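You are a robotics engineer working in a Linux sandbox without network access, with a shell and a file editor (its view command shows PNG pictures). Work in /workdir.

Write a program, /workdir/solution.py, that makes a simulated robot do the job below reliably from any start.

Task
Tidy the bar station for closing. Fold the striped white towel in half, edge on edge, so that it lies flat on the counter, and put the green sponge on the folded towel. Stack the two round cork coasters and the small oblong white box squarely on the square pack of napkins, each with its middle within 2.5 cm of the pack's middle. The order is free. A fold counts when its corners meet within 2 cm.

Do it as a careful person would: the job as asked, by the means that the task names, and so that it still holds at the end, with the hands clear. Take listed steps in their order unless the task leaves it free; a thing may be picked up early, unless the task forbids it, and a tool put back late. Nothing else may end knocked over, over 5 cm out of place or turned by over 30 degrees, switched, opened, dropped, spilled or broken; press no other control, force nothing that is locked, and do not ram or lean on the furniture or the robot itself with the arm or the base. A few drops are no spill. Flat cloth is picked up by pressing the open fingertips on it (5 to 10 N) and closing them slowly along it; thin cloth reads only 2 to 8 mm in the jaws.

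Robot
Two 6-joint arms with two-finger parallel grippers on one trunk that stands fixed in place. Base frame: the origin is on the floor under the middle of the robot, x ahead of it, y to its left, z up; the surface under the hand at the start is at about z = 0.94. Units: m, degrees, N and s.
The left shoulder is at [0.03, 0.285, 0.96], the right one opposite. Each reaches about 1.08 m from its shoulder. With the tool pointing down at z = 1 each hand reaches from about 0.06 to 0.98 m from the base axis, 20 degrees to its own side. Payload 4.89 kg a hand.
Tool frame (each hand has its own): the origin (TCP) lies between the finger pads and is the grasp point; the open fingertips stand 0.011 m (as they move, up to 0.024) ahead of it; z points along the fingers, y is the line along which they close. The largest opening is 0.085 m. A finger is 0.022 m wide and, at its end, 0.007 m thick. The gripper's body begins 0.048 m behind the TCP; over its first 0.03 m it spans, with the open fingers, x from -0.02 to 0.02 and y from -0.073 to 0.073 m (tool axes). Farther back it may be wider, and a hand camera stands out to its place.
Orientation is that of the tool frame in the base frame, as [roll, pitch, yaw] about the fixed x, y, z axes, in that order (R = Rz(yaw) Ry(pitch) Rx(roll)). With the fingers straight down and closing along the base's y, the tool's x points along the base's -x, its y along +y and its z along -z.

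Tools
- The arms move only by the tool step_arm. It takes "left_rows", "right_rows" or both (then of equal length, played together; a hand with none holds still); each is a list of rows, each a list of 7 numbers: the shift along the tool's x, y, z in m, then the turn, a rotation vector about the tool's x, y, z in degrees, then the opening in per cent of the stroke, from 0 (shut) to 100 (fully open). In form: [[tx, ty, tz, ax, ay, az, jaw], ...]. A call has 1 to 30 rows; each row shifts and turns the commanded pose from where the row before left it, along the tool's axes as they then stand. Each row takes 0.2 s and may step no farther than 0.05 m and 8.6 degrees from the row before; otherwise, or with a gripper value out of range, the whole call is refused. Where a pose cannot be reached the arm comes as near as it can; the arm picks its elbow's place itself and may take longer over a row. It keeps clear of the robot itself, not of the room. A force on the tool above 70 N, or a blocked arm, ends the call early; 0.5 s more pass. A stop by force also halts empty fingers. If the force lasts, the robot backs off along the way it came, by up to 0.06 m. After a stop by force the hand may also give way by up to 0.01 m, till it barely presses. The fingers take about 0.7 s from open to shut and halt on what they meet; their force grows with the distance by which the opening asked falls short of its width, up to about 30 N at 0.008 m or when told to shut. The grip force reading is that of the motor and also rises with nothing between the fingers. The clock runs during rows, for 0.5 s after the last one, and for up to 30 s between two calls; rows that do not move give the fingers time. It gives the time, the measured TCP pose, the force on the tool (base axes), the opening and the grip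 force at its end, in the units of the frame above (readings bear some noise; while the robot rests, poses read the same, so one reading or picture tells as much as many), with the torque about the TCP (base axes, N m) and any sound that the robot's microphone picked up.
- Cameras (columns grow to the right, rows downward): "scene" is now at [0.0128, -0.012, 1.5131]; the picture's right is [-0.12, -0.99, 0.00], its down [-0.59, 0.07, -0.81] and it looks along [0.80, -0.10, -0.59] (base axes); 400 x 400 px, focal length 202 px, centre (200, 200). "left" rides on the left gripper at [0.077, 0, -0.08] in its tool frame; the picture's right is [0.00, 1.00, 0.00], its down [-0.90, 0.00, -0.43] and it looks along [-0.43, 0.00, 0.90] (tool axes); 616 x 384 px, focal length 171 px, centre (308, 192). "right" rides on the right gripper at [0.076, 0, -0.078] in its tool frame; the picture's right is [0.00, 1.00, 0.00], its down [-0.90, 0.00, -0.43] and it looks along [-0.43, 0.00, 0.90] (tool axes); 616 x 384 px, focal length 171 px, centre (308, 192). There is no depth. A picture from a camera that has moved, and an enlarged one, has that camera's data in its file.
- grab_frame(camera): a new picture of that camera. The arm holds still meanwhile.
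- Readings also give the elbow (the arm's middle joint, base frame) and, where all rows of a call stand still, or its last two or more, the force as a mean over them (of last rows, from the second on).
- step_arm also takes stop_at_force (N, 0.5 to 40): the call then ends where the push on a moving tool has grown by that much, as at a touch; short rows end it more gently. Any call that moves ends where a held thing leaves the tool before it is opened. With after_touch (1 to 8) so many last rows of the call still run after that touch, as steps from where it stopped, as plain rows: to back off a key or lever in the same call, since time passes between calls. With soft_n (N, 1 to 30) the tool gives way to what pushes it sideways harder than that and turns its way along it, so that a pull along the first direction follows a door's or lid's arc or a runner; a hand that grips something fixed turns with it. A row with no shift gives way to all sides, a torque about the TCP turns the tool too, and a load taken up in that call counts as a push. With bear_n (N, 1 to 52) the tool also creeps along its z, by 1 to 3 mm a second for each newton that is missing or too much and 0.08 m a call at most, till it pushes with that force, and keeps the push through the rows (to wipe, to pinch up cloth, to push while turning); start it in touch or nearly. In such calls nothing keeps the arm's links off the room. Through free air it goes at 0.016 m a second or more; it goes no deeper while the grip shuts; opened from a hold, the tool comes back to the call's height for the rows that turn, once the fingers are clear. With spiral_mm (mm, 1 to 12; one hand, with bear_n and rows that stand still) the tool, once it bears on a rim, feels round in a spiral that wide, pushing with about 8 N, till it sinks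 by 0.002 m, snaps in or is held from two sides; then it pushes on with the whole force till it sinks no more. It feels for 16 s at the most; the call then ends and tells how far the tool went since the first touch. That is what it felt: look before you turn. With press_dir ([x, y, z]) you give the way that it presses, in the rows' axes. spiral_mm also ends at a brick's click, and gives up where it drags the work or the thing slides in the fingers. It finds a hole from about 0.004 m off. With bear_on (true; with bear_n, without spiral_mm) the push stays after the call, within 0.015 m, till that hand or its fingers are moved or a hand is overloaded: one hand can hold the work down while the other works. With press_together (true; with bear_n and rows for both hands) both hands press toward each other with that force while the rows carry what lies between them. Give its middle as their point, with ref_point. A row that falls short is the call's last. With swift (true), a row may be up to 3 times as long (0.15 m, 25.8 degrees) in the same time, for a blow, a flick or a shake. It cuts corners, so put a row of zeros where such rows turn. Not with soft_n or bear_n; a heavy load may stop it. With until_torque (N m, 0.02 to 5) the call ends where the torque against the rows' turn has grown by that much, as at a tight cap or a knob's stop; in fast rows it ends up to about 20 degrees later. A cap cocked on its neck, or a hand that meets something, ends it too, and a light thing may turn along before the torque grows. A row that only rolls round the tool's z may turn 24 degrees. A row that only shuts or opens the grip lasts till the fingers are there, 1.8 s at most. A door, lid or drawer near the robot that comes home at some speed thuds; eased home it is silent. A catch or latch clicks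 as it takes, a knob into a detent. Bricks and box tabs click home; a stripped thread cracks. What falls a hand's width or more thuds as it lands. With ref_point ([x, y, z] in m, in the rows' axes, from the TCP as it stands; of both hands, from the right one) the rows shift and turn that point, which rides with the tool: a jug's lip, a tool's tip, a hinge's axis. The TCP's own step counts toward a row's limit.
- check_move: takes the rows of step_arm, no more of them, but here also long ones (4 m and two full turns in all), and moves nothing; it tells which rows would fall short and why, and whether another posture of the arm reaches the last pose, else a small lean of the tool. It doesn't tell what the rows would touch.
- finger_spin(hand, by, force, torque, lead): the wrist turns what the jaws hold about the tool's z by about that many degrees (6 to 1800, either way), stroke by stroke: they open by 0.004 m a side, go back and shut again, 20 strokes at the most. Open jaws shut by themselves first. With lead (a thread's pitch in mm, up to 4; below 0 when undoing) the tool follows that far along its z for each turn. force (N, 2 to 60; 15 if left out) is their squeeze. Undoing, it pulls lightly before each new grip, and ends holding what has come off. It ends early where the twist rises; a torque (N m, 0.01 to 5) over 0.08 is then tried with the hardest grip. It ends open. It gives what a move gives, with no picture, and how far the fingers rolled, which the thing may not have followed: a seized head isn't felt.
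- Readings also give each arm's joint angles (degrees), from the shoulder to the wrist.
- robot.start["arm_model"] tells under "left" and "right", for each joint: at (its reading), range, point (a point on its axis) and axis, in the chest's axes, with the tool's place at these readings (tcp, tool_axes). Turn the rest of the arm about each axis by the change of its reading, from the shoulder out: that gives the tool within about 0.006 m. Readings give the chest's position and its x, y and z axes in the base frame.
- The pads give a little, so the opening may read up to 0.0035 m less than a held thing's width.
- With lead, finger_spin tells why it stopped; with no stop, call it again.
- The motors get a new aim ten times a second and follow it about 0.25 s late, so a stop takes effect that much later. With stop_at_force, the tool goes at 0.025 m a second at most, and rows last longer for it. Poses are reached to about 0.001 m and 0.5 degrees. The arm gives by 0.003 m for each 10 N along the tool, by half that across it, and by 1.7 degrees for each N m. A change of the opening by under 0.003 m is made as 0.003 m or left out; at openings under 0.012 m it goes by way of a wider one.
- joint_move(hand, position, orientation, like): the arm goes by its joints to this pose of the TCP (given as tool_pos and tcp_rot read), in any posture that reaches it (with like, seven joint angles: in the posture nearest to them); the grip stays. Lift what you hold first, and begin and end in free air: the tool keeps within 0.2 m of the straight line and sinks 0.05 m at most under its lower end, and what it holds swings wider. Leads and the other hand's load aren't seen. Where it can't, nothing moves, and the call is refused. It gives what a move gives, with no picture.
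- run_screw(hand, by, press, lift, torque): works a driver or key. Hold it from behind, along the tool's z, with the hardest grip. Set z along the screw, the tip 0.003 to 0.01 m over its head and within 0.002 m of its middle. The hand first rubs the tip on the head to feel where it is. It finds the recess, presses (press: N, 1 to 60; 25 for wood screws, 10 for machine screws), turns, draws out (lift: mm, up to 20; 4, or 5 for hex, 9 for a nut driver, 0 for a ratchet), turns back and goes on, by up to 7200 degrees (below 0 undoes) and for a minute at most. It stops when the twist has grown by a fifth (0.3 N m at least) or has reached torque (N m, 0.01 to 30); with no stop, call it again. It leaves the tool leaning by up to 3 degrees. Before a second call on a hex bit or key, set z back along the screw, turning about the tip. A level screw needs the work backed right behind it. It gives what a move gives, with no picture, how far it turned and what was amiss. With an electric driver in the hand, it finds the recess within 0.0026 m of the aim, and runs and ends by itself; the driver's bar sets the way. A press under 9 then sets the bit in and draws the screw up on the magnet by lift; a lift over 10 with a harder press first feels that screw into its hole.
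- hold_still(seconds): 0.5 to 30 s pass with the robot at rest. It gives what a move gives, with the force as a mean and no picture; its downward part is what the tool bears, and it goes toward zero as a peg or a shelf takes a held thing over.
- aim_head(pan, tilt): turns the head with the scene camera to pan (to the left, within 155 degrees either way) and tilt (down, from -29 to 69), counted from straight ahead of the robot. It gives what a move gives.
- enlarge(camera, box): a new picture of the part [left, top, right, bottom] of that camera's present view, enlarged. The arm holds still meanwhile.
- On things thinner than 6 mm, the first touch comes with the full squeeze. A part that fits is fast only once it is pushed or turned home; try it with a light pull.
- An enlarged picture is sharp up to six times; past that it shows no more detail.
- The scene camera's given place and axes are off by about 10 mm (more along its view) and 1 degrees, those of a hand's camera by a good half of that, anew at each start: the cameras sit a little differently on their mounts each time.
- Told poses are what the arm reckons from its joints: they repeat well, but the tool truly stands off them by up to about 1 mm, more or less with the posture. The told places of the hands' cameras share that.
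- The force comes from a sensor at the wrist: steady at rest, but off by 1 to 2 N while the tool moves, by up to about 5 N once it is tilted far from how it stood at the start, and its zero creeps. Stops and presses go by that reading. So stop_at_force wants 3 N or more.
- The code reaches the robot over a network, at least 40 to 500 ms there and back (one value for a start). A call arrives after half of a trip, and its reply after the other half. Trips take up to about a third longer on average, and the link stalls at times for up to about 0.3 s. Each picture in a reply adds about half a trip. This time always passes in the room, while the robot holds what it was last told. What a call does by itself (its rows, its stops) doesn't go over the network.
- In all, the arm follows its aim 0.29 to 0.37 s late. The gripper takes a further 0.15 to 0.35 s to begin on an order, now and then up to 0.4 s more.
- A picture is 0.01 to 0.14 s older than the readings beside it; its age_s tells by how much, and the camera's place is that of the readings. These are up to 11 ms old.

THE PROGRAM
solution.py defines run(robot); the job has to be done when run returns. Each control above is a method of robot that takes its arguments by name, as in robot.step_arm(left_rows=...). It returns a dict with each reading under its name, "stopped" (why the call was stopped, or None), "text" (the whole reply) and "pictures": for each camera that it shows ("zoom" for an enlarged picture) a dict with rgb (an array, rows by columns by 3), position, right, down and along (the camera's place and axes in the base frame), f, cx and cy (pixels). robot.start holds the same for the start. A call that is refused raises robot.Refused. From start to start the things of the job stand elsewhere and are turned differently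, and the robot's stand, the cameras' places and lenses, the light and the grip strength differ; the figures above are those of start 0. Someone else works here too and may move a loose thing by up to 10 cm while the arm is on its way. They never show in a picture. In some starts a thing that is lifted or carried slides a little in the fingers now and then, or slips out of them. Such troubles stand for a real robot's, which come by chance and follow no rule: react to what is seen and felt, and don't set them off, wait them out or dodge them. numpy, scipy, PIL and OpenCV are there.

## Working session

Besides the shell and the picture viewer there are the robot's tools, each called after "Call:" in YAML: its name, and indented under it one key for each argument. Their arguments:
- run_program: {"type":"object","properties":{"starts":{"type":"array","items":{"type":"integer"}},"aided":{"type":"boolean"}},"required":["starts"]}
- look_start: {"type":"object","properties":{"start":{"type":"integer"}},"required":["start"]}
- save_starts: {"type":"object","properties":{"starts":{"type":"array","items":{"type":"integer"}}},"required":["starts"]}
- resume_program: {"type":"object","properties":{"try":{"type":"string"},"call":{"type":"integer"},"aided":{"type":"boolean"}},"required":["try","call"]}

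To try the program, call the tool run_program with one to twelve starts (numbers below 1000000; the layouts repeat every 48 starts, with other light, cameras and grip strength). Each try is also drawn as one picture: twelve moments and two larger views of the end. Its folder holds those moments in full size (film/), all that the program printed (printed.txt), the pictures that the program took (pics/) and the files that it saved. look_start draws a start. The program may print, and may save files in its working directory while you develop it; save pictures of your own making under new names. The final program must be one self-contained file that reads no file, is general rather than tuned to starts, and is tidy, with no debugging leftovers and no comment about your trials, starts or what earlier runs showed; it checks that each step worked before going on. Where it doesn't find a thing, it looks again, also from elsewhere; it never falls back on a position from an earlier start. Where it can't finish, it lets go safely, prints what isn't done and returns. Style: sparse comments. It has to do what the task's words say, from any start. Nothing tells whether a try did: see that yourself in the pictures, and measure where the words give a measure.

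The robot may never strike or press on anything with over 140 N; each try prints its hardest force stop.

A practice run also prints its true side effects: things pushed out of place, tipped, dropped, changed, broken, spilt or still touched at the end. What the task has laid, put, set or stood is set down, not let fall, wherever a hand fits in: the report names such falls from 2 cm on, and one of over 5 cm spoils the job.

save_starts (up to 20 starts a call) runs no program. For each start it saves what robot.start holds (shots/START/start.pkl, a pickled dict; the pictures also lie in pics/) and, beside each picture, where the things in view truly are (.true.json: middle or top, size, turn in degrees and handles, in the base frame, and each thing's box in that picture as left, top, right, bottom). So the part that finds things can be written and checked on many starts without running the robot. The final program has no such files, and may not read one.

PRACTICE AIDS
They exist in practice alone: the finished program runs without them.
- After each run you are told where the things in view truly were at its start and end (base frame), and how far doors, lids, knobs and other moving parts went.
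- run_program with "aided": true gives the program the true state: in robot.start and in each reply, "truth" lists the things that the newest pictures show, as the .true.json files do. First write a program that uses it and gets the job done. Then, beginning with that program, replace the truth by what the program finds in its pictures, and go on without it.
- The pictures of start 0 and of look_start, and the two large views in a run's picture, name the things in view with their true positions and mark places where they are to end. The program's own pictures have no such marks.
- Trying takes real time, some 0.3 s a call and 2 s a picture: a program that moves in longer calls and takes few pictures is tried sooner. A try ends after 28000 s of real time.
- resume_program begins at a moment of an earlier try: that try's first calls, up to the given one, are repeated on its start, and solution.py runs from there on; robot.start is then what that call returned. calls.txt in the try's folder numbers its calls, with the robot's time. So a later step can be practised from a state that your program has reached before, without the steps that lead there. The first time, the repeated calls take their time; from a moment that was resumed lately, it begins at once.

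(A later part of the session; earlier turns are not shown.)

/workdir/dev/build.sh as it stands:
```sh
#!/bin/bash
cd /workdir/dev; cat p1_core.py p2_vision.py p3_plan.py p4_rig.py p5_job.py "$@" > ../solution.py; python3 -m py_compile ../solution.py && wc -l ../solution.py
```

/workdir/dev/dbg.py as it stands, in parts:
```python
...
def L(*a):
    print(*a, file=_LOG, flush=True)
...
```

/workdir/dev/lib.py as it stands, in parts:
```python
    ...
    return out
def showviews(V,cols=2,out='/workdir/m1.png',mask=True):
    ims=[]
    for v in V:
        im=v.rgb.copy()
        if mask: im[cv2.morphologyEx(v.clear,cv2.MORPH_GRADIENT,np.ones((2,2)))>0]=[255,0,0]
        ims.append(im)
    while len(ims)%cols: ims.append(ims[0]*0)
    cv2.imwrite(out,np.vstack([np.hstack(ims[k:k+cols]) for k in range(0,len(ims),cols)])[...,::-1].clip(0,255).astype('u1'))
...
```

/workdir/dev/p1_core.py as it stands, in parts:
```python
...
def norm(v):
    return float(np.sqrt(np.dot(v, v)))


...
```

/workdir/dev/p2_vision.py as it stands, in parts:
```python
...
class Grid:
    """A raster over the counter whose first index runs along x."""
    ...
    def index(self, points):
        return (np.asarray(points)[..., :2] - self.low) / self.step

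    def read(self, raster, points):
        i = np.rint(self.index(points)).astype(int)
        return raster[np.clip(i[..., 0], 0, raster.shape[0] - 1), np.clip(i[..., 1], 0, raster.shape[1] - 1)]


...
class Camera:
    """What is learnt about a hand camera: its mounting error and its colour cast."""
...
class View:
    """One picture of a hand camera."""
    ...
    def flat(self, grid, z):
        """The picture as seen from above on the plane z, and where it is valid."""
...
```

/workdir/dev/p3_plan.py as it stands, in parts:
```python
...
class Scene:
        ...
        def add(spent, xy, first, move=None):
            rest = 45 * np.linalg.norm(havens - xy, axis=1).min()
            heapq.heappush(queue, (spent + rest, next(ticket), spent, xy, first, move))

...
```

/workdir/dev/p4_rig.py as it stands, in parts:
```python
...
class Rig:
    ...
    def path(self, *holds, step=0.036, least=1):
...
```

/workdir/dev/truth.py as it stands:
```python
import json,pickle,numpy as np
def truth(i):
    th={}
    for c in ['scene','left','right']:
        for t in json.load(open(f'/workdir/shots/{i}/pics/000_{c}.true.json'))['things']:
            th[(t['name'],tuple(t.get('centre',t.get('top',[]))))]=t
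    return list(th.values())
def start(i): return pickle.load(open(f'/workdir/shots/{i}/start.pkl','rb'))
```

```bash
cd /workdir; cat > dev/foldstat.py <<'E'
import glob,re,ast,sys,numpy as np
np.set_printoptions(precision=1,suppress=True,linewidth=200,sign=' ')
rows=[]
for d in sorted(sum((glob.glob(f'/workdir/runs/{r}_start*') for r in sys.argv[1:]),[])):
    try: L=open(d+'/log.txt').read().split('\n')
    except OSError: continue
    if sum(l.startswith('pinch') for l in L)!=1 or not any(l=='lay' for l in L): continue
    ip=L.index('pinch'); il=L.index('lay')
    def parse(l):
        m=re.match(r'  -> corners (\[\[.*?\]\]) \S+ (\[\[.*?\]\])',l)
        return (np.array(ast.literal_eval(m[1].replace('.,','.0,').replace('.]','.0]'))),np.array(ast.literal_eval(m[2]))[:,:2]) if m else None
    b=[parse(l) for l in L[:ip] if parse(l)]; a=[parse(l) for l in L[il:] if parse(l)]
    if not b or not a: continue
    seen,T=b[-1]; E=a[-1][1]
    seen=np.array([seen[np.linalg.norm(seen-t,axis=1).argmin()] for t in T])
    ac=(T[0]+T[1]-T[2]-T[3]); ac/=np.linalg.norm(ac); s=1 if ac[0]>0 else -1; ac*=s
    if abs(ac[0])<0.8: continue
    pos=re.findall(r'[lr]\[([^\]]*)\]',[l for l in L[ip:il] if 'bear_n' in l][0]); P=np.array([[float(x) for x in p.split(',')] for p in pos])[:,:2]
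    r=[]
    for i,j in sorted([(0,3),(1,2)],key=lambda p:-T[p[0]][1]):
        far,near=(i,j) if s>0 else (j,i)
        r+=[((seen[far]-T[far])@ac)*1e3,((seen[near]-T[near])@ac)*1e3,((E[far]-E[near])@ac)*1e3,np.linalg.norm(E[far]-E[near])*1e3, (T[far]-T[near])@ac*1e3-284]
    drag=sum(l=='drag' for l in L)
    rows.append([drag>0]+r); print(d.split('/')[-1].ljust(13),drag,np.array(r[:5]),np.array(r[5:]))
R=np.array(rows,float)
for g in (0,1):
    X=R[R[:,0]==g][:,1:]; print('drag',g,len(X),'mean',X.mean(0),'sd',X.std(0))
    for o in (0,5): print('  resid after vision error', (X[:,o+2]+X[:,o]+X[:,o+1]).mean().round(1),(X[:,o+2]+X[:,o]+X[:,o+1]).std().round(1))
E
python3 dev/foldstat.py 026 027 028 030 032 033
```

```text
026_start0    1 [  2.    3.1 -12.   12.   -0.9] [-1.   3.   0.   1.   0.1]
026_start14   0 [-2.   2.1  3.1  5.   0.1] [-4.1 -2.1  6.1  7.8  0.1]
026_start15   0 [-2.   0.   4.1  5.7  0.1] [-2.  -2.1  5.1  7.1  0.1]
026_start16   0 [-2.   3.   1.2  8.1  0.1] [-3.1  1.9 -6.8 10.6  0.1]
026_start24   1 [  1.1   3.1 -31.9  40.5   0.1] [-5.   2.  14.6 18.6 -0.8]
026_start25   1 [  1.1   4.1   7.4  13.9   0.2] [-1.   2.   1.4 12.  -0.9]
026_start30   0 [-2.1 -0.   1.4 12.   0.1] [ -2.1  -2.  -10.6  17.    0.1]
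026_start33   0 [-2.   2.1  1.2  8.1  0.1] [-0.   1.9 -2.8  8.5  0.1]
026_start41   0 [ 0.   0.   4.1  5.   0.1] [-2.  -0.1  7.1  7.6  0.1]
026_start43   0 [-2.   2.   3.1  4.2  0.1] [-4.1 -0.1  7.1  8.1  0.1]
027_start1    0 [-2.   2.  12.2 15.   0.1] [-1.  -0.1  5.2  9.4 -0.9]
027_start24   1 [ 1.1  8.3 -3.9  5.7 -0.8] [-4.   4.   1.1  3.2  0.1]
028_start10   1 [ 1.1  3.1  5.2  7.8  0.2] [ 1.   0.   5.2  7.8  0.2]
028_start17   0 [-0.1  6.  -3.   3.2  0.1] [-2.9 -0.1  8.1  8.2 -0.9]
028_start18   0 [-2.   2.  -9.9 10.8  0.1] [-2.1  1.9 -7.9  8.9  0.1]
028_start19   0 [-4.   0.   1.1  3.2  0.1] [ 1.   1.9  7.1  8.1 -0.9]
028_start20   0 [-0.   2.   7.2  9.9  0.1] [-2.  -2.  -1.8  7.3  0.1]
028_start21   0 [-2.   2.   6.2  8.5  0.1] [-0.  -0.1  4.2  7.2  0.1]
028_start22   0 [-2.   0.   0.1  3.   0.1] [-0.  -0.1  5.1  5.8  0.1]
028_start26   0 [-0.   2.   3.1  5.8  0.1] [-0.  -0.1  6.1  7.8  0.1]
028_start27   0 [-3.9  0.1  1.1  3.2  0.1] [-2.  -0.1  6.1  7.2  0.1]
028_start28   0 [-0.   0.  -1.8  8.2  0.1] [-0.   2.  -8.8 12.   0.1]
028_start29   0 [ 0.1  3.   3.   3.2  0.1] [-3.  -1.1 10.1 10.2  0.1]
028_start44   1 [ 2.   3.1 -0.9  4.1 -0.9] [-3.  -1.   3.1  4.2  0.2]
030_start2    0 [-2.   0.   3.1  5.   0.1] [ 3.1  0.   5.1  7.1 -0.9]
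030_start3    0 [-1.   0.   7.1  8.6  0.1] [ 0.  -0.1  7.1  8.6  0.1]
030_start31   0 [ -0.    2.  -10.   10.    0.1] [-2.  -0.1 -1.   1.4  0.1]
030_start32   0 [-4.   2.   8.1  8.9  0.1] [-4.  -0.1  8.1  9.4  0.1]
030_start35   0 [  0.    2.   10.2  12.8   0.1] [ 0.  -0.1  5.2  9.4  0.1]
030_start38   0 [-2.   0.   1.1  4.1  0.1] [-0.   0.   4.1  6.4  0.1]
030_start4    0 [ 0.   2.1 -3.9  4.5  0.1] [-2.  -0.1  3.1  3.6  0.1]
030_start5    0 [-0.   2.  -5.1  7.1  0.1] [-2.   0.  10.9 11.7  0.1]
030_start6    0 [-4.   2.   1.1  3.2  0.1] [-4.1 -0.1  7.1  7.6  0.1]
032_start48   1 [ 2.   2.1 -1.9  2.8  0.1] [ 1.   2.   6.   6.1 -0.9]
032_start82   1 [ 2.   1.1 -9.   9.1 -0.8] [-1.   0.   6.   6.1 -0.8]
033_start48   1 [  2.    2.  -13.1  13.2   0.1] [ 2.   2.   3.9  4.5  0.1]
033_start65   0 [-0.   2.   0.1  3.   0.1] [-4.  -0.1  6.1  7.2  0.1]
033_start67   0 [-2.   2.  -2.9  3.6  0.1] [-0.  -0.1  6.1  6.3  0.1]
033_start73   1 [  3.    3.1 -11.1  11.4   0.1] [ 1.1  1.   5.9  6.7  0.1]
033_start82   1 [  2.    1.1 -14.1  14.6  -0.8] [-2.   2.   5.8  7.2  0.2]
033_start92   1 [-0.   0.1 -2.6 10.4  0.3] [ 0.1  0.  -7.6 12.8  0.2]
drag 0 29 mean [-1.5  1.5  1.6  6.6  0.1 -1.5 -0.   3.5  8.2 -0. ] sd [ 1.3  1.3  5.   3.3  0.   1.8  1.1  5.6  2.7  0.4]
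  resid after vision error 1.7 5.1
  resid after vision error 1.9 5.7
drag 1 12 mean [ 1.6  2.9 -7.3 12.1 -0.2 -1.   1.4  3.8  7.5 -0.2] sd [  0.8   2.   10.    9.3   0.5   2.1   1.4   5.    4.6   0.5]
  resid after vision error -2.9 10.3
  resid after vision error 4.2 5.0
```

```bash
cd /workdir/dev; ./build.sh; cp ../solution.py old/final_b.py
```

```text
1473 ../solution.py
```

Call:
run_program:
  starts: [96,130,119,106,49,50,51,52,53,54,56,57]

```text
start 96: the program ran to its end; ended at 391 s after 169 calls; force stops 0; side effects: none; picture: runs/034_start96/film.png
truly, at the start (base frame, m): bar towel middle [0.956, -0.131, 0.941], its own corners [[0.81, 0.026, 0.941], [0.808, -0.275, 0.941], [1.092, -0.283, 0.941], [1.094, 0.018, 0.943]], 100% lying open; mixing counter top [0.74, 0.7, 0.94], turned -90.0 degrees; coaster middle [1.065, 0.153, 0.943], turned 76.0 degrees; napkin pack middle [0.558, 0.174, 0.96], turned -180.0 degrees; coaster middle [1.055, 0.328, 0.943], turned -45.0 degrees; cocktail pick box middle [0.57, 0.008, 0.955], turned -90.0 degrees; sponge middle [0.449, -0.214, 0.956]
truly, at the end (base frame, m): bar towel middle [0.786, -0.089, 0.942], its own corners [[0.867, 0.063, 0.941], [0.85, -0.239, 0.941], [0.849, -0.24, 0.943], [0.856, 0.062, 0.945]], 52% lying open; coaster middle [0.557, 0.174, 0.983], turned 82.0 degrees; napkin pack middle [0.558, 0.174, 0.96], turned -180.0 degrees; coaster middle [0.557, 0.173, 0.989], turned -46.0 degrees; cocktail pick box middle [0.558, 0.175, 1.007], turned -90.0 degrees; sponge middle [0.79, -0.091, 0.958]; small shaker tin middle [0.725, 0.625, 1.183], turned -90.0 degrees
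truly, parts that move: rinser plate slides from 0 (shut) to 6 (open) mm: -0 at the start, -0 to -0 on the way, -0 at the end

start 130: the program ran to its end; ended at 311 s after 151 calls; force stops 0; side effects: none; picture: runs/034_start130/film.png
truly, at the start (base frame, m): bar towel middle [0.956, -0.131, 0.941], its own corners [[0.81, 0.026, 0.941], [0.808, -0.275, 0.941], [1.092, -0.283, 0.941], [1.094, 0.018, 0.943]], 100% lying open; mixing counter top [0.74, 0.7, 0.94], turned -90.0 degrees; coaster middle [1.029, 0.089, 0.943], turned 173.0 degrees; napkin pack middle [0.593, 0.239, 0.96], turned -150.0 degrees; coaster middle [0.95, 0.271, 0.943], turned -71.0 degrees; cocktail pick box middle [0.423, 0.095, 0.955], turned -90.0 degrees; sponge middle [0.58, -0.221, 0.956]; rinser plate middle [0.805, 0.388, 0.963], slid to -0.0 (shut 0.0, open 0.006); small shaker tin middle [0.725, 0.625, 1.183], turned -90.0 degrees
truly, at the end (base frame, m): bar towel middle [0.758, -0.126, 0.942], its own corners [[0.821, 0.032, 0.941], [0.824, -0.27, 0.941], [0.83, -0.277, 0.943], [0.83, 0.025, 0.943]], 54% lying open; coaster middle [0.595, 0.24, 0.989], turned -179.0 degrees; napkin pack middle [0.593, 0.239, 0.96], turned -150.0 degrees; coaster middle [0.595, 0.24, 0.983], turned -81.0 degrees; cocktail pick box middle [0.593, 0.241, 1.007], turned -60.0 degrees; sponge middle [0.763, -0.124, 0.958]; small shaker tin middle [0.725, 0.625, 1.183], turned -90.0 degrees
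truly, parts that move: rinser plate slides from 0 (shut) to 6 (open) mm: -0 at the start, -0 to -0 on the way, -0 at the end

start 119: the program ran to its end; ended at 297 s after 144 calls; force stops 0; side effects: none; picture: runs/034_start119/film.png
truly, at the start (base frame, m): bar towel middle [0.716, -0.017, 0.941], its own corners [[0.931, -0.026, 0.941], [0.719, 0.189, 0.941], [0.513, -0.006, 0.941], [0.724, -0.221, 0.943]], 100% lying open; coaster middle [0.833, -0.252, 0.943], turned 111.0 degrees; napkin pack middle [0.919, -0.116, 0.96], turned -30.0 degrees; coaster middle [1.033, -0.383, 0.943], turned -3.0 degrees; cocktail pick box middle [0.985, 0.199, 0.955], turned 135.0 degrees; sponge middle [1.03, 0.385, 0.956]
truly, at the end (base frame, m): bar towel middle [0.689, -0.045, 0.942], its own corners [[0.847, -0.109, 0.943], [0.638, 0.108, 0.943], [0.636, 0.111, 0.941], [0.841, -0.11, 0.941]], 51% lying open; coaster middle [0.92, -0.117, 0.983], turned 110.0 degrees; napkin pack middle [0.919, -0.116, 0.96], turned -30.0 degrees; coaster middle [0.918, -0.118, 0.989], turned -4.0 degrees; cocktail pick box middle [0.92, -0.119, 1.007], turned 60.0 degrees; sponge middle [0.689, -0.045, 0.958]
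truly, parts that move: rinser plate slides from 0 (shut) to 6 (open) mm: -0 at the start, -0 to -0 on the way, -0 at the end

start 106: the program ran to its end; ended at 391 s after 198 calls; force stops 0; side effects: none; picture: runs/034_start106/film.png
truly, at the start (base frame, m): bar towel middle [0.956, -0.131, 0.941], its own corners [[0.81, 0.026, 0.941], [0.808, -0.275, 0.941], [1.092, -0.283, 0.941], [1.094, 0.018, 0.943]], 100% lying open; mixing counter top [0.74, 0.7, 0.94], turned -90.0 degrees; coaster middle [0.843, 0.165, 0.943], turned -18.0 degrees; napkin pack middle [0.688, -0.043, 0.96], turned 73.0 degrees; coaster middle [1.015, 0.386, 0.943], turned -85.0 degrees; cocktail pick box middle [0.422, 0.024, 0.955], turned -90.0 degrees; sponge middle [0.672, -0.265, 0.956]
truly, at the end (base frame, m): bar towel middle [0.848, 0.014, 0.943], its own corners [[0.908, 0.171, 0.941], [0.906, -0.131, 0.941], [0.92, -0.138, 0.941], [0.924, 0.163, 0.943]], 54% lying open; coaster middle [0.688, -0.043, 0.983], turned -16.0 degrees; napkin pack middle [0.688, -0.043, 0.96], turned 73.0 degrees; coaster middle [0.688, -0.043, 0.989], turned -103.0 degrees; cocktail pick box middle [0.687, -0.041, 1.007], turned -107.0 degrees; sponge middle [0.859, 0.014, 0.958]; small shaker tin middle [0.725, 0.625, 1.183], turned -90.0 degrees
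truly, parts that move: rinser plate slides from 0 (shut) to 6 (open) mm: -0 at the start, -0 to -0 on the way, -0 at the end
Trouble: the first coaster is not in the fingers

start 49: the program ran to its end; ended at 257 s after 120 calls; force stops 0; side effects: none; picture: runs/034_start49/film.png
truly, at the start (base frame, m): bar towel middle [0.594, 0.232, 0.941], its own corners [[0.739, 0.074, 0.941], [0.742, 0.375, 0.941], [0.458, 0.383, 0.941], [0.456, 0.082, 0.943]], 100% lying open; coaster middle [0.489, -0.07, 0.943], turned 16.0 degrees; napkin pack middle [0.867, -0.147, 0.96], turned 131.0 degrees; coaster middle [0.568, -0.216, 0.943], turned -56.0 degrees; cocktail pick box middle [0.833, 0.128, 0.955], turned 90.0 degrees; sponge middle [0.952, 0.298, 0.956]; rinser plate middle [0.745, -0.288, 0.963], slid to -0.0 (shut 0.0, open 0.006)
truly, at the end (base frame, m): bar towel middle [0.557, 0.235, 0.942], its own corners [[0.623, 0.073, 0.941], [0.629, 0.375, 0.943], [0.62, 0.391, 0.941], [0.632, 0.09, 0.941]], 55% lying open; mixing counter top [0.81, -0.6, 0.94], turned 90.0 degrees; coaster middle [0.867, -0.149, 0.989], turned 5.0 degrees; napkin pack middle [0.867, -0.147, 0.96], turned 131.0 degrees; coaster middle [0.866, -0.147, 0.983], turned -46.0 degrees; cocktail pick box middle [0.865, -0.147, 1.007], turned 41.0 degrees; sponge middle [0.561, 0.232, 0.958]; ice block middle [0.69, -0.508, 1.01], turned 85.0 degrees; cutting board middle [0.629, -0.584, 0.96], turned 92.0 degrees
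truly, parts that move: rinser plate slides from 0 (shut) to 6 (open) mm: -0 at the start, -0 to -0 on the way, -0 at the end

start 50: the program ran to its end; ended at 242 s after 122 calls; force stops 0; side effects: none; picture: runs/034_start50/film.png
truly, at the start (base frame, m): bar towel middle [0.544, 0.231, 0.941], its own corners [[0.69, 0.073, 0.941], [0.692, 0.375, 0.941], [0.408, 0.383, 0.941], [0.406, 0.082, 0.943]], 100% lying open; mixing counter top [0.76, -0.6, 0.94], turned 90.0 degrees; coaster middle [0.462, 0.007, 0.943], turned 69.0 degrees; napkin pack middle [0.92, 0.036, 0.96], turned 97.0 degrees; coaster middle [0.531, -0.155, 0.943], turned 85.0 degrees; cocktail pick box middle [0.807, 0.155, 0.955], turned 90.0 degrees; sponge middle [0.949, 0.305, 0.956]; rinser plate middle [0.695, -0.288, 0.963], slid to -0.0 (shut 0.0, open 0.006); ice block middle [0.64, -0.508, 1.01], turned 85.0 degrees; small shaker tin middle [0.775, -0.525, 1.183], turned 90.0 degrees
truly, at the end (base frame, m): bar towel middle [0.504, 0.232, 0.942], its own corners [[0.569, 0.074, 0.943], [0.581, 0.375, 0.943], [0.574, 0.38, 0.941], [0.564, 0.079, 0.941]], 50% lying open; coaster middle [0.92, 0.034, 0.989], turned 15.0 degrees; napkin pack middle [0.92, 0.036, 0.96], turned 97.0 degrees; coaster middle [0.919, 0.034, 0.983], turned 62.0 degrees; cocktail pick box middle [0.918, 0.034, 1.007], turned 98.0 degrees; sponge middle [0.509, 0.232, 0.958]; ice block middle [0.64, -0.508, 1.01], turned 85.0 degrees; cutting board middle [0.579, -0.584, 0.96], turned 92.0 degrees; rinser plate middle [0.695, -0.288, 0.963], slid to -0.0 (shut 0.0, open 0.006); small shaker tin middle [0.775, -0.525, 1.183], turned 90.0 degrees
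truly, parts that move: rinser plate slides from 0 (shut) to 6 (open) mm: -0 at the start, -0 to -0 on the way, -0 at the end

start 51: the program ran to its end; ended at 242 s after 138 calls; force stops 0; side effects: none; picture: runs/034_start51/film.png
truly, at the start (base frame, m): bar towel middle [0.544, 0.131, 0.941], its own corners [[0.69, -0.027, 0.941], [0.692, 0.275, 0.941], [0.408, 0.283, 0.941], [0.406, -0.018, 0.943]], 100% lying open; mixing counter top [0.76, -0.7, 0.94], turned 90.0 degrees; coaster middle [0.594, -0.196, 0.943], turned -92.0 degrees; napkin pack middle [0.731, -0.099, 0.96], turned 138.0 degrees; coaster middle [0.542, -0.389, 0.943], turned 117.0 degrees; cocktail pick box middle [1.012, -0.031, 0.955], turned 90.0 degrees; sponge middle [0.78, 0.108, 0.956]; rinser plate middle [0.695, -0.388, 0.963], slid to -0.0 (shut 0.0, open 0.006); ice block middle [0.64, -0.608, 1.01], turned 85.0 degrees
truly, at the end (base frame, m): bar towel middle [0.508, 0.135, 0.943], its own corners [[0.576, -0.022, 0.941], [0.579, 0.278, 0.943], [0.574, 0.289, 0.941], [0.528, -0.005, 0.941]], 51% lying open; coaster middle [0.73, -0.098, 0.983], turned -82.0 degrees; napkin pack middle [0.731, -0.099, 0.96], turned 138.0 degrees; coaster middle [0.731, -0.098, 0.989], turned 115.0 degrees; cocktail pick box middle [0.73, -0.099, 1.007], turned 138.0 degrees; sponge middle [0.508, 0.134, 0.958]; ice block middle [0.64, -0.608, 1.01], turned 85.0 degrees; rinser plate middle [0.695, -0.388, 0.963], slid to -0.0 (shut 0.0, open 0.006); cutting board middle [0.579, -0.684, 0.96], turned 92.0 degrees
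truly, parts that move: rinser plate slides from 0 (shut) to 6 (open) mm: -0 at the start, -0 to -0 on the way, -0 at the end
Trouble: the first coaster is not in the fingers

start 52: the program ran to its end; ended at 243 s after 121 calls; force stops 0; side effects: none; picture: runs/034_start52/film.png
truly, at the start (base frame, m): bar towel middle [0.544, 0.182, 0.941], its own corners [[0.69, 0.024, 0.941], [0.692, 0.325, 0.941], [0.408, 0.333, 0.941], [0.406, 0.032, 0.943]], 100% lying open; mixing counter top [0.76, -0.65, 0.94], turned 90.0 degrees; coaster middle [0.576, -0.159, 0.943], turned 167.0 degrees; napkin pack middle [0.906, -0.043, 0.96], turned 166.0 degrees; coaster middle [0.527, -0.321, 0.943], turned -154.0 degrees; cocktail pick box middle [0.782, 0.014, 0.955], turned 90.0 degrees; sponge middle [0.89, 0.263, 0.956]; rinser plate middle [0.695, -0.338, 0.963], slid to -0.0 (shut 0.0, open 0.006)
truly, at the end (base frame, m): bar towel middle [0.506, 0.183, 0.942], its own corners [[0.573, 0.025, 0.943], [0.579, 0.327, 0.943], [0.578, 0.332, 0.941], [0.57, 0.03, 0.941]], 52% lying open; coaster middle [0.906, -0.045, 0.983], turned 167.0 degrees; napkin pack middle [0.906, -0.043, 0.96], turned 166.0 degrees; coaster middle [0.907, -0.045, 0.989], turned -155.0 degrees; cocktail pick box middle [0.906, -0.046, 1.007], turned 76.0 degrees; sponge middle [0.509, 0.183, 0.958]; ice block middle [0.64, -0.558, 1.01], turned 85.0 degrees; cutting board middle [0.579, -0.634, 0.96], turned 92.0 degrees; rinser plate middle [0.695, -0.338, 0.963], slid to -0.0 (shut 0.0, open 0.006)
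truly, parts that move: rinser plate slides from 0 (shut) to 6 (open) mm: -0 at the start, -0 to -0 on the way, -0 at the end

start 53: the program ran to its end; ended at 279 s after 127 calls; force stops 0; side effects: none; picture: runs/034_start53/film.png
truly, at the start (base frame, m): bar towel middle [0.544, 0.231, 0.941], its own corners [[0.69, 0.073, 0.941], [0.692, 0.375, 0.941], [0.408, 0.383, 0.941], [0.406, 0.082, 0.943]], 100% lying open; coaster middle [0.442, -0.037, 0.943], turned 159.0 degrees; napkin pack middle [0.738, -0.127, 0.96], turned -166.0 degrees; coaster middle [0.542, -0.199, 0.943], turned 67.0 degrees; cocktail pick box middle [1.021, -0.06, 0.955], turned 90.0 degrees; sponge middle [0.99, 0.157, 0.956]; rinser plate middle [0.695, -0.288, 0.963], slid to -0.0 (shut 0.0, open 0.006); ice block middle [0.64, -0.508, 1.01], turned 85.0 degrees; small shaker tin middle [0.775, -0.525, 1.183], turned 90.0 degrees; shaker tin middle [0.775, -0.525, 1.05], turned 90.0 degrees; cutting board middle [0.579, -0.584, 0.96], turned 92.0 degrees
truly, at the end (base frame, m): bar towel middle [0.505, 0.231, 0.942], its own corners [[0.57, 0.072, 0.943], [0.582, 0.373, 0.943], [0.578, 0.379, 0.941], [0.564, 0.077, 0.941]], 51% lying open; coaster middle [0.741, -0.127, 0.989], turned 108.0 degrees; napkin pack middle [0.738, -0.127, 0.96], turned -166.0 degrees; cocktail pick box middle [0.739, -0.128, 1.007], turned 104.0 degrees; sponge middle [0.511, 0.23, 0.958]; ice block middle [0.64, -0.508, 1.01], turned 85.0 degrees; cutting board middle [0.579, -0.584, 0.96], turned 92.0 degrees; rinser plate middle [0.695, -0.288, 0.963], slid to -0.0 (shut 0.0, open 0.006); small shaker tin middle [0.775, -0.525, 1.183], turned 90.0 degrees
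truly, parts that move: rinser plate slides from 0 (shut) to 6 (open) mm: -0 at the start, -0 to -0 on the way, -0 at the end

start 54: the program ran to its end; ended at 217 s after 123 calls; force stops 0; side effects: none; picture: runs/034_start54/film.png
truly, at the start (base frame, m): bar towel middle [0.594, 0.231, 0.941], its own corners [[0.74, 0.073, 0.941], [0.742, 0.375, 0.941], [0.458, 0.383, 0.941], [0.456, 0.082, 0.943]], 100% lying open; coaster middle [0.506, -0.147, 0.943], turned 108.0 degrees; napkin pack middle [0.864, 0.106, 0.96], turned -106.0 degrees; coaster middle [0.598, -0.309, 0.943], turned 142.0 degrees; cocktail pick box middle [0.975, 0.006, 0.955], turned 90.0 degrees; sponge middle [0.933, 0.3, 0.956]
truly, at the end (base frame, m): bar towel middle [0.558, 0.236, 0.942], its own corners [[0.626, 0.078, 0.943], [0.626, 0.38, 0.943], [0.626, 0.388, 0.941], [0.629, 0.086, 0.941]], 53% lying open; mixing counter top [0.81, -0.6, 0.94], turned 90.0 degrees; coaster middle [0.865, 0.102, 0.983], turned 96.0 degrees; napkin pack middle [0.864, 0.106, 0.96], turned -105.0 degrees; coaster middle [0.863, 0.103, 0.989], turned 139.0 degrees; cocktail pick box middle [0.865, 0.103, 1.007], turned 75.0 degrees; sponge middle [0.562, 0.234, 0.958]; ice block middle [0.69, -0.508, 1.01], turned 85.0 degrees; cutting board middle [0.629, -0.584, 0.96], turned 92.0 degrees
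truly, parts that move: rinser plate slides from 0 (shut) to 6 (open) mm: -0 at the start, -0 to -0 on the way, -0 at the end

start 56: the program ran to its end; ended at 229 s after 122 calls; force stops 0; side effects: none; picture: runs/034_start56/film.png
truly, at the start (base frame, m): bar towel middle [0.544, 0.231, 0.941], its own corners [[0.69, 0.073, 0.941], [0.692, 0.375, 0.941], [0.408, 0.383, 0.941], [0.406, 0.082, 0.943]], 100% lying open; coaster middle [0.451, -0.182, 0.943], turned 4.0 degrees; napkin pack middle [0.513, -0.023, 0.96], turned 25.0 degrees; coaster middle [0.505, -0.319, 0.943], turned -36.0 degrees; cocktail pick box middle [0.937, 0.033, 0.955], turned 90.0 degrees; sponge middle [0.865, 0.231, 0.956]; rinser plate middle [0.695, -0.288, 0.963], slid to -0.0 (shut 0.0, open 0.006); ice block middle [0.64, -0.508, 1.01], turned 85.0 degrees; small shaker tin middle [0.775, -0.525, 1.183], turned 90.0 degrees; shaker tin middle [0.775, -0.525, 1.05], turned 90.0 degrees; cutting board middle [0.579, -0.584, 0.96], turned 92.0 degrees
truly, at the end (base frame, m): bar towel middle [0.504, 0.231, 0.942], its own corners [[0.568, 0.073, 0.943], [0.576, 0.375, 0.943], [0.578, 0.378, 0.941], [0.566, 0.077, 0.941]], 51% lying open; coaster middle [0.514, -0.023, 0.983], turned 5.0 degrees; napkin pack middle [0.513, -0.023, 0.96], turned 25.0 degrees; coaster middle [0.513, -0.021, 0.989], turned -27.0 degrees; cocktail pick box middle [0.513, -0.021, 1.007], turned 115.0 degrees; sponge middle [0.507, 0.226, 0.958]; ice block middle [0.64, -0.508, 1.01], turned 85.0 degrees; cutting board middle [0.579, -0.584, 0.96], turned 92.0 degrees; rinser plate middle [0.695, -0.288, 0.963], slid to -0.0 (shut 0.0, open 0.006); small shaker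 tin middle [0.775, -0.525, 1.183], turned 90.0 degrees
truly, parts that move: rinser plate slides from 0 (shut) to 6 (open) mm: -0 at the start, -0 to -0 on the way, -0 at the end

start 57: the program ran to its end; ended at 215 s after 121 calls; force stops 0; side effects: none; picture: runs/034_start57/film.png
truly, at the start (base frame, m): bar towel middle [0.544, 0.231, 0.941], its own corners [[0.69, 0.073, 0.941], [0.692, 0.375, 0.941], [0.408, 0.383, 0.941], [0.406, 0.082, 0.943]], 100% lying open; mixing counter top [0.76, -0.6, 0.94], turned 90.0 degrees; coaster middle [0.462, -0.138, 0.943], turned -49.0 degrees; napkin pack middle [0.655, -0.015, 0.96], turned 163.0 degrees; coaster middle [0.437, -0.311, 0.943], turned 161.0 degrees; cocktail pick box middle [1.014, 0.13, 0.955], turned 90.0 degrees; sponge middle [0.878, 0.259, 0.956]; rinser plate middle [0.695, -0.288, 0.963], slid to -0.0 (shut 0.0, open 0.006); ice block middle [0.64, -0.508, 1.01], turned 85.0 degrees; small shaker tin middle [0.775, -0.525, 1.183], turned 90.0 degrees; shaker tin middle [0.775, -0.525, 1.05], turned 90.0 degrees; cutting board middle [0.579, -0.584, 0.96], turned 92.0 degrees
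truly, at the end (base frame, m): bar towel middle [0.504, 0.231, 0.942], its own corners [[0.571, 0.074, 0.943], [0.578, 0.375, 0.943], [0.577, 0.379, 0.941], [0.565, 0.077, 0.941]], 52% lying open; coaster middle [0.659, -0.013, 0.983], turned -49.0 degrees; napkin pack middle [0.655, -0.015, 0.96], turned 163.0 degrees; coaster middle [0.658, -0.015, 0.989], turned 161.0 degrees; cocktail pick box middle [0.658, -0.014, 1.007], turned 73.0 degrees; sponge middle [0.507, 0.231, 0.958]; ice block middle [0.64, -0.508, 1.01], turned 85.0 degrees; cutting board middle [0.579, -0.584, 0.96], turned 92.0 degrees; rinser plate middle [0.695, -0.288, 0.963], slid to -0.0 (shut 0.0, open 0.006); small shaker tin middle [0.775, -0.525, 1.183], turned 90.0 degrees
truly, parts that move: rinser plate slides from 0 (shut) to 6 (open) mm: -0 at the start, -0 to -0 on the way, -0 at the end
```

```bash
cd /workdir; cat > dev/flat.py <<'E'
"""top-down views of a plain run's pictures: flat.py run first-picture-indices..."""
import sys,glob,json; sys.path.insert(0,'/workdir/dev')
from lib import *
def pics(run):
    F=sorted((f for f in glob.glob(f'/workdir/runs/{run}/pics/*.png') if '/000_' not in f),key=lambda f:int(f.split('/')[-1].split('_')[0]))
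    return F
def load(f):
    j=json.load(open(f[:-3]+'json')); return j,cv2.imread(f)[...,::-1]
if __name__=='__main__':
    for run in sys.argv[1:]:
        F=pics(run); print(run,[f.split('/')[-1][:-4] for f in F[8:20]])
    print(load(F[12])[0])
E
python3 dev/flat.py 034_start51 034_start49 034_start106
```

```text
034_start51 ['016_left', '017_right', '020_left', '021_right', '041_left', '042_right', '045_left', '056_left', '058_left', '059_right', '062_left', '063_right']
034_start49 ['016_left', '017_right', '021_left', '022_right', '043_left', '044_right', '047_left', '058_left', '060_left', '061_right', '064_left', '065_right']
034_start106 ['016_left', '017_right', '020_left', '021_right', '035_left', '036_right', '039_left', '040_right', '057_left', '058_right', '061_left', '062_right']
{'position': [0.8001, 0.3713, 1.2495], 'right': [0.9903, -0.0001, 0.1388], 'down': [-0.0591, -0.9052, 0.4208], 'along': [0.1256, -0.4249, -0.8964], 'f': 171.0, 'cx': 308.0, 'cy': 192.0, 'age_s': 0.037}
```

```bash
cd /workdir; cat > dev/flat2.py <<'E'
import sys; sys.path.insert(0,'/workdir/dev')
from flat import *
def top(run,name,c,half=(0.13,0.2),step=0.0008,z=0.943):
    j,rgb=load(f'/workdir/runs/{run}/pics/{name}.png'); v=View(dict(j,rgb=rgb),Camera()); g=Grid(np.subtract(c,half),np.add(c,half),step)
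    return v.flat(g,z)[0][::-1,::-1]
if __name__=='__main__':
    rows=[np.hstack([top(r,n,c) for n in ns]) for r,ns,c in (('034_start51',('041_left','042_right'),(0.51,0.135)),('034_start49',('043_left','044_right'),(0.557,0.235)),('034_start106',('057_left','058_right'),(0.85,0.014)))]
    cv2.imwrite('/workdir/m1.png',np.vstack(rows)[...,::-1].clip(0,255).astype('u1'))
E
python3 dev/flat2.py
```

```text
(no output)
```

View /workdir/m1.png

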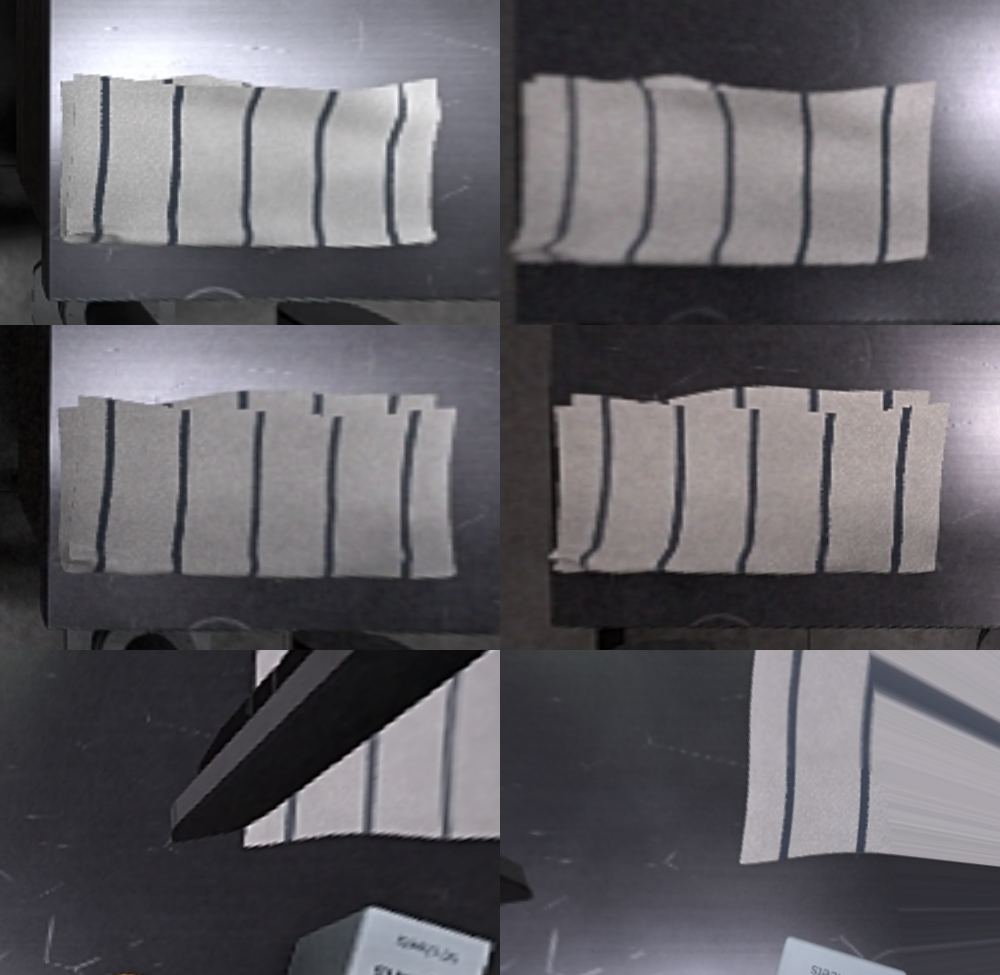

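```bash
cd /workdir/dev; cat x_base.py; echo ------; cat x7.py; echo -----; cat x3.py; cat ../runs/029_start1/printed.txt
```

```text
# ======== experiment helpers
import pickle, time
np.set_printoptions(precision=3, suppress=True, linewidth=200)
class Wrap:
    def __init__(s, r):
        s.r = r; s.Refused = r.Refused
        s.start = dict(pickle.load(open('/workdir/shots/0/start.pkl', 'rb')), **r.start)
    def __getattr__(s, n): return getattr(s.r, n)
def mkrig(robot):
    rig = Rig(Wrap(robot))
    for h in HANDS: rig.jaw[h] = min(100, 100 * rig.width(h) / STROKE) if rig.width(h) > 0.01 else 0
    return rig
def tr(rig, name, cam='left'):
    o = rig.robot.grab_frame(camera=cam)
    return [t for t in o['truth'] if t['name'] == name]
def tw(rig, tag, cam='left'):
    t = tr(rig, 'bar towel', cam) or tr(rig, 'bar towel', 'scene')
    K = np.array(t[0]['own_corners'])
    d = np.linalg.norm(K[:, None] - K, axis=-1) + np.eye(4)
    print(tag, f"t={rig.state['time']:.0f}", K.tolist(), t[0]['top_z'], 'gap', np.round(np.sort(d.min(axis=1))[[0, 3]] * 100, 1), [round(rig.width(h) * 1000, 1) for h in HANDS])
    return K
def st(rig, tag, hands=HANDS):
    o = rig.state
    print(tag, f"t={o['time']:.1f}", *[f"{h[0]}{np.array(o[h+'_tool_pos'])} F{np.array(o[h+'_force'])} w{o[h+'_grip_width']*1000:.1f}" for h in hands], (o['stopped'] or '')[:80])
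import json
def which(robot):
    mine = np.array([t['centre'] for t in robot.start['truth'] if t['name'] in ('coaster', 'napkin pack')])
    def d(s):
        T = np.array([t['centre'] for c in ('scene', 'left', 'right') for t in json.load(open(f'/workdir/shots/{s}/pics/000_{c}.true.json'))['things'] if t['name'] in ('coaster', 'napkin pack')])
        return np.linalg.norm(mine[:, None] - T, axis=-1).min(axis=1).sum()
    return min(range(48), key=d)
def true_job(robot):
    job = Job(robot); T = robot.start['truth']; names = iter(('first coaster', 'second coaster')); seen = set()
    for t in T:
        k = {'coaster': 'coaster', 'napkin pack': 'pack', 'cocktail pick box': 'box', 'sponge': 'sponge'}.get(t['name'])
        if k and tuple(t['centre']) not in seen:
            seen.add(tuple(t['centre']))
            if k == 'sponge':
                c = np.array(t['corners'])[:, :2]; yaw = bearing(max(c[1] - c[0], c[2] - c[1], key=norm))
            else: yaw = t['yaw'] + (90 if k == 'box' else 0)
            job.things[next(names) if k == 'coaster' else k] = Thing(k, np.array(t['centre'][:2]), yaw)
        if t['name'] == 'bar towel':
            job.corners = np.array(t['own_corners'])[:, :2]
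            centre, size, yaw = cv2.minAreaRect(job.corners.astype(np.float32))
            job.things['towel'] = Thing('towel', np.array(centre), yaw, size=(*size, 0.006))
    job.scene = Scene(job.rig.arms, job.things, np.pad(np.zeros(np.subtract(AREA.xy.shape[:2], 2), bool), 1, constant_values=True))
    return job
def gaps(K, K0, across, tag=''):
    """far layer minus near layer, along across and along the line, at the left and right ends (cm)"""
    line = spin(90) @ across; c = K0.mean(0); out = []
    for s in (1, -1):
        i = [k for k in range(4) if (K0[k] - c) @ line * s > 0]; near, far = sorted(i, key=lambda k: K0[k] @ across)
        d = K[far] - K[near]; out.append(f"long {d[:2] @ across * 100:+.1f} lat {d[:2] @ line * 100:+.1f} z {d[2] * 100:+.1f} = {norm(d) * 100:.1f}")
    print(tag, 'L:', out[0], '| R:', out[1])
def true_towel(rig):
    t = (tr(rig, 'bar towel', 'left') or tr(rig, 'bar towel', 'scene'))[0]
    return np.array(t['own_corners']), t
------
def run(robot):
    s = which(robot); variant = {1:'A',2:'A',3:'A',4:'B',5:'B',6:'B',7:'C',8:'C',9:'C',11:'D',12:'D',13:'D'}[s]
    job = true_job(robot); rig = job.rig; K0 = job.corners
    hold = job.scene.pinch_plan(K0); way = job.scene.lay_plan(K0); across = job.scene.middle_line(K0)[1]; line = spin(90) @ across
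    def rep(tag):
        K, t = true_towel(rig); gaps(K, K0, across, f"{variant} {tag} top {t['top_z']} open {t['lies_open']}")
    rig.travel(above(hold)); job.pinch(hold)
    rig.move(way[0], step=0.015); rig.move(*way[1:], step=0.015)
    if variant == 'D':
        rig.move(shifted(way[-1], at(-0.008 * across, -0.007)), step=0.004)
    rig.grip(HANDS, 30)
    if variant in 'BD':
        low = {h: p.shifted(UP * (COUNTER + 0.005 - p.lowest)) for h, p in rig.now().items()}
        rig.move(low, shifted(low, at(-0.035 * across)), step=0.006)
    rig.move(backed(rig.now(), 0.06), step=0.015); rep('laid')
    robot.enlarge(camera='left', box=[154, 0, 462, 192])
    if variant == 'A':
        for inward in (0, 0.035, 0.065):
            pat = {h: p.shifted(at(-SIDE[h] * inward * line, -0.008)) for h, p in way[-1].items()}
            rig.move(shifted(pat, 0.035 * UP)); rig.move(pat, step=0.01); rig.move(shifted(pat, 0.035 * UP)); rep(f'pat {inward}')
    if variant == 'C':
        pat = {h: p.shifted(at(-SIDE[h] * 0.065 * line, -0.007)) for h, p in way[-1].items()}
        end = {h: p.shifted(at(SIDE[h] * 0.02 * line, -0.007)) for h, p in way[-1].items()}
        rig.move(shifted(pat, 0.035 * UP)); rig.move(pat, end, step=0.01); rig.move(shifted(end, 0.05 * UP)); rep('ironed')
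    robot.enlarge(camera='left', box=[154, 0, 462, 192])
-----
def run(robot):
    s = which(robot); job = true_job(robot); rig = job.rig
    name = max(('first coaster', 'second coaster'), key=lambda n: job.things[n].xy[1])
    # force, inward, lean, twist, gap mm, offset mm
    V = {1: [(10, 2, 41, 0, 1, 0), (10, 2, 41, 0, 2.5, 0), (10, 2, 41, 0, 2.5, 3), (10, 2, 41, 0, 2.5, -3), (10, 2, 41, 0, 3.5, 0), (10, 2, 46, 0, 1, 0)],
         2: [(10, 2, 41, 12, 1, 0), (10, 2, 41, 12, 2.5, 0), (10, 2, 41, 12, 2.5, 3), (10, 2, 41, 12, 2.5, -3), (10, 2, 41, 12, 3.5, 0), (10, 2, 46, 12, 1, 0)],
         5: [(10, 0, 41, 0, 1, 0), (10, 0, 41, 0, 2.5, 0), (10, 0, 41, 0, 2.5, 3), (10, 0, 41, 0, 2.5, -3), (10, 4, 41, 0, 1, 0), (10, -2, 41, 0, 2.5, 0)],
         46: [(10, 2, 26, 0, 2.5, 0), (10, 2, 26, 0, 3.5, 0), (10, 2, 26, 0, 2.5, 5), (10, 2, 26, 0, 2.5, -5), (10, 2, 0, 0, 3.5, 0), (10, 2, 26, 12, 3.5, 0)]}[s]
    def where():
        t = tr(rig, 'coaster', 'left') or tr(rig, 'coaster', 'scene'); mid = (rig.pose('left').p + rig.pose('right').p) / 2
        return min(t, key=lambda t: norm(np.array(t['centre']) - mid))
    for v in V:
        force, inw, lean, twist, gap, off = v
        thing = job.things[name]; thing = replace(thing, xy=thing.xy + (off / 1000, 0)); line = heading(90)
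        hold = {h: beside(thing, rotation(at(-lean * line)) @ attitude(bearing(-SIDE[h] * line) + SIDE[h] * twist, -inw * SIDE[h] * line), -SIDE[h] * line, gap / 1000) for h in HANDS}
        rig.travel(backed(loosened(hold), 0.03)); rig.move(loosened(hold), step=0.008); rig.move(hold, least=3)
        rig.play([rig.now()] * 5, bear_n=force, press_together=True); F0 = np.array([rig.state[h + '_force'] for h in HANDS])
        def go(*ds):
            now = rig.now(); rig.play([shifted(now, np.array(d)) for d in ds])
            return (rig.state['left_force'][1] - rig.state['right_force'][1]) / 2
        F = go(*[(0, 0, 0.004 * k) for k in range(1, 5)], *[(0.01 * k, -0.01 * k, 0.016) for k in (1, 3, 5, 3, 1, 0, 0)])
        t = where(); print(v, 'Fz', F0[:, 2], f"F {F:.1f} above tips {(t['centre'][2] - np.mean([rig.pose(h).lowest for h in HANDS])) * 1000:.1f} tilt {t['tilt']} dx {(t['centre'][0] - job.things[name].xy[0]) * 1000:.0f}")
        go(*[(0, 0, -0.004 * k) for k in (1, 2, 3, 3.8)])
        rig.move(loosened(rig.now(), 0.012), shifted(loosened(rig.now(), 0.012), 0.03 * UP), least=3)
        t = where(); job.things[name] = Thing('coaster', np.array(t['centre'][:2]))
A laid top 0.956 open 0.51 L: long +0.2 lat -0.3 z +0.2 = 0.4 | R: long +0.7 lat -0.4 z +0.2 = 0.8
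A pat 0 top 0.956 open 0.51 L: long +0.2 lat -0.3 z +0.2 = 0.4 | R: long +0.7 lat -0.4 z +0.2 = 0.8
A pat 0.035 top 0.956 open 0.51 L: long +0.2 lat -0.3 z +0.2 = 0.4 | R: long +0.7 lat -0.4 z +0.2 = 0.8
A pat 0.065 top 0.956 open 0.51 L: long +0.2 lat -0.4 z +0.2 = 0.5 | R: long +0.6 lat -0.3 z +0.2 = 0.7
```

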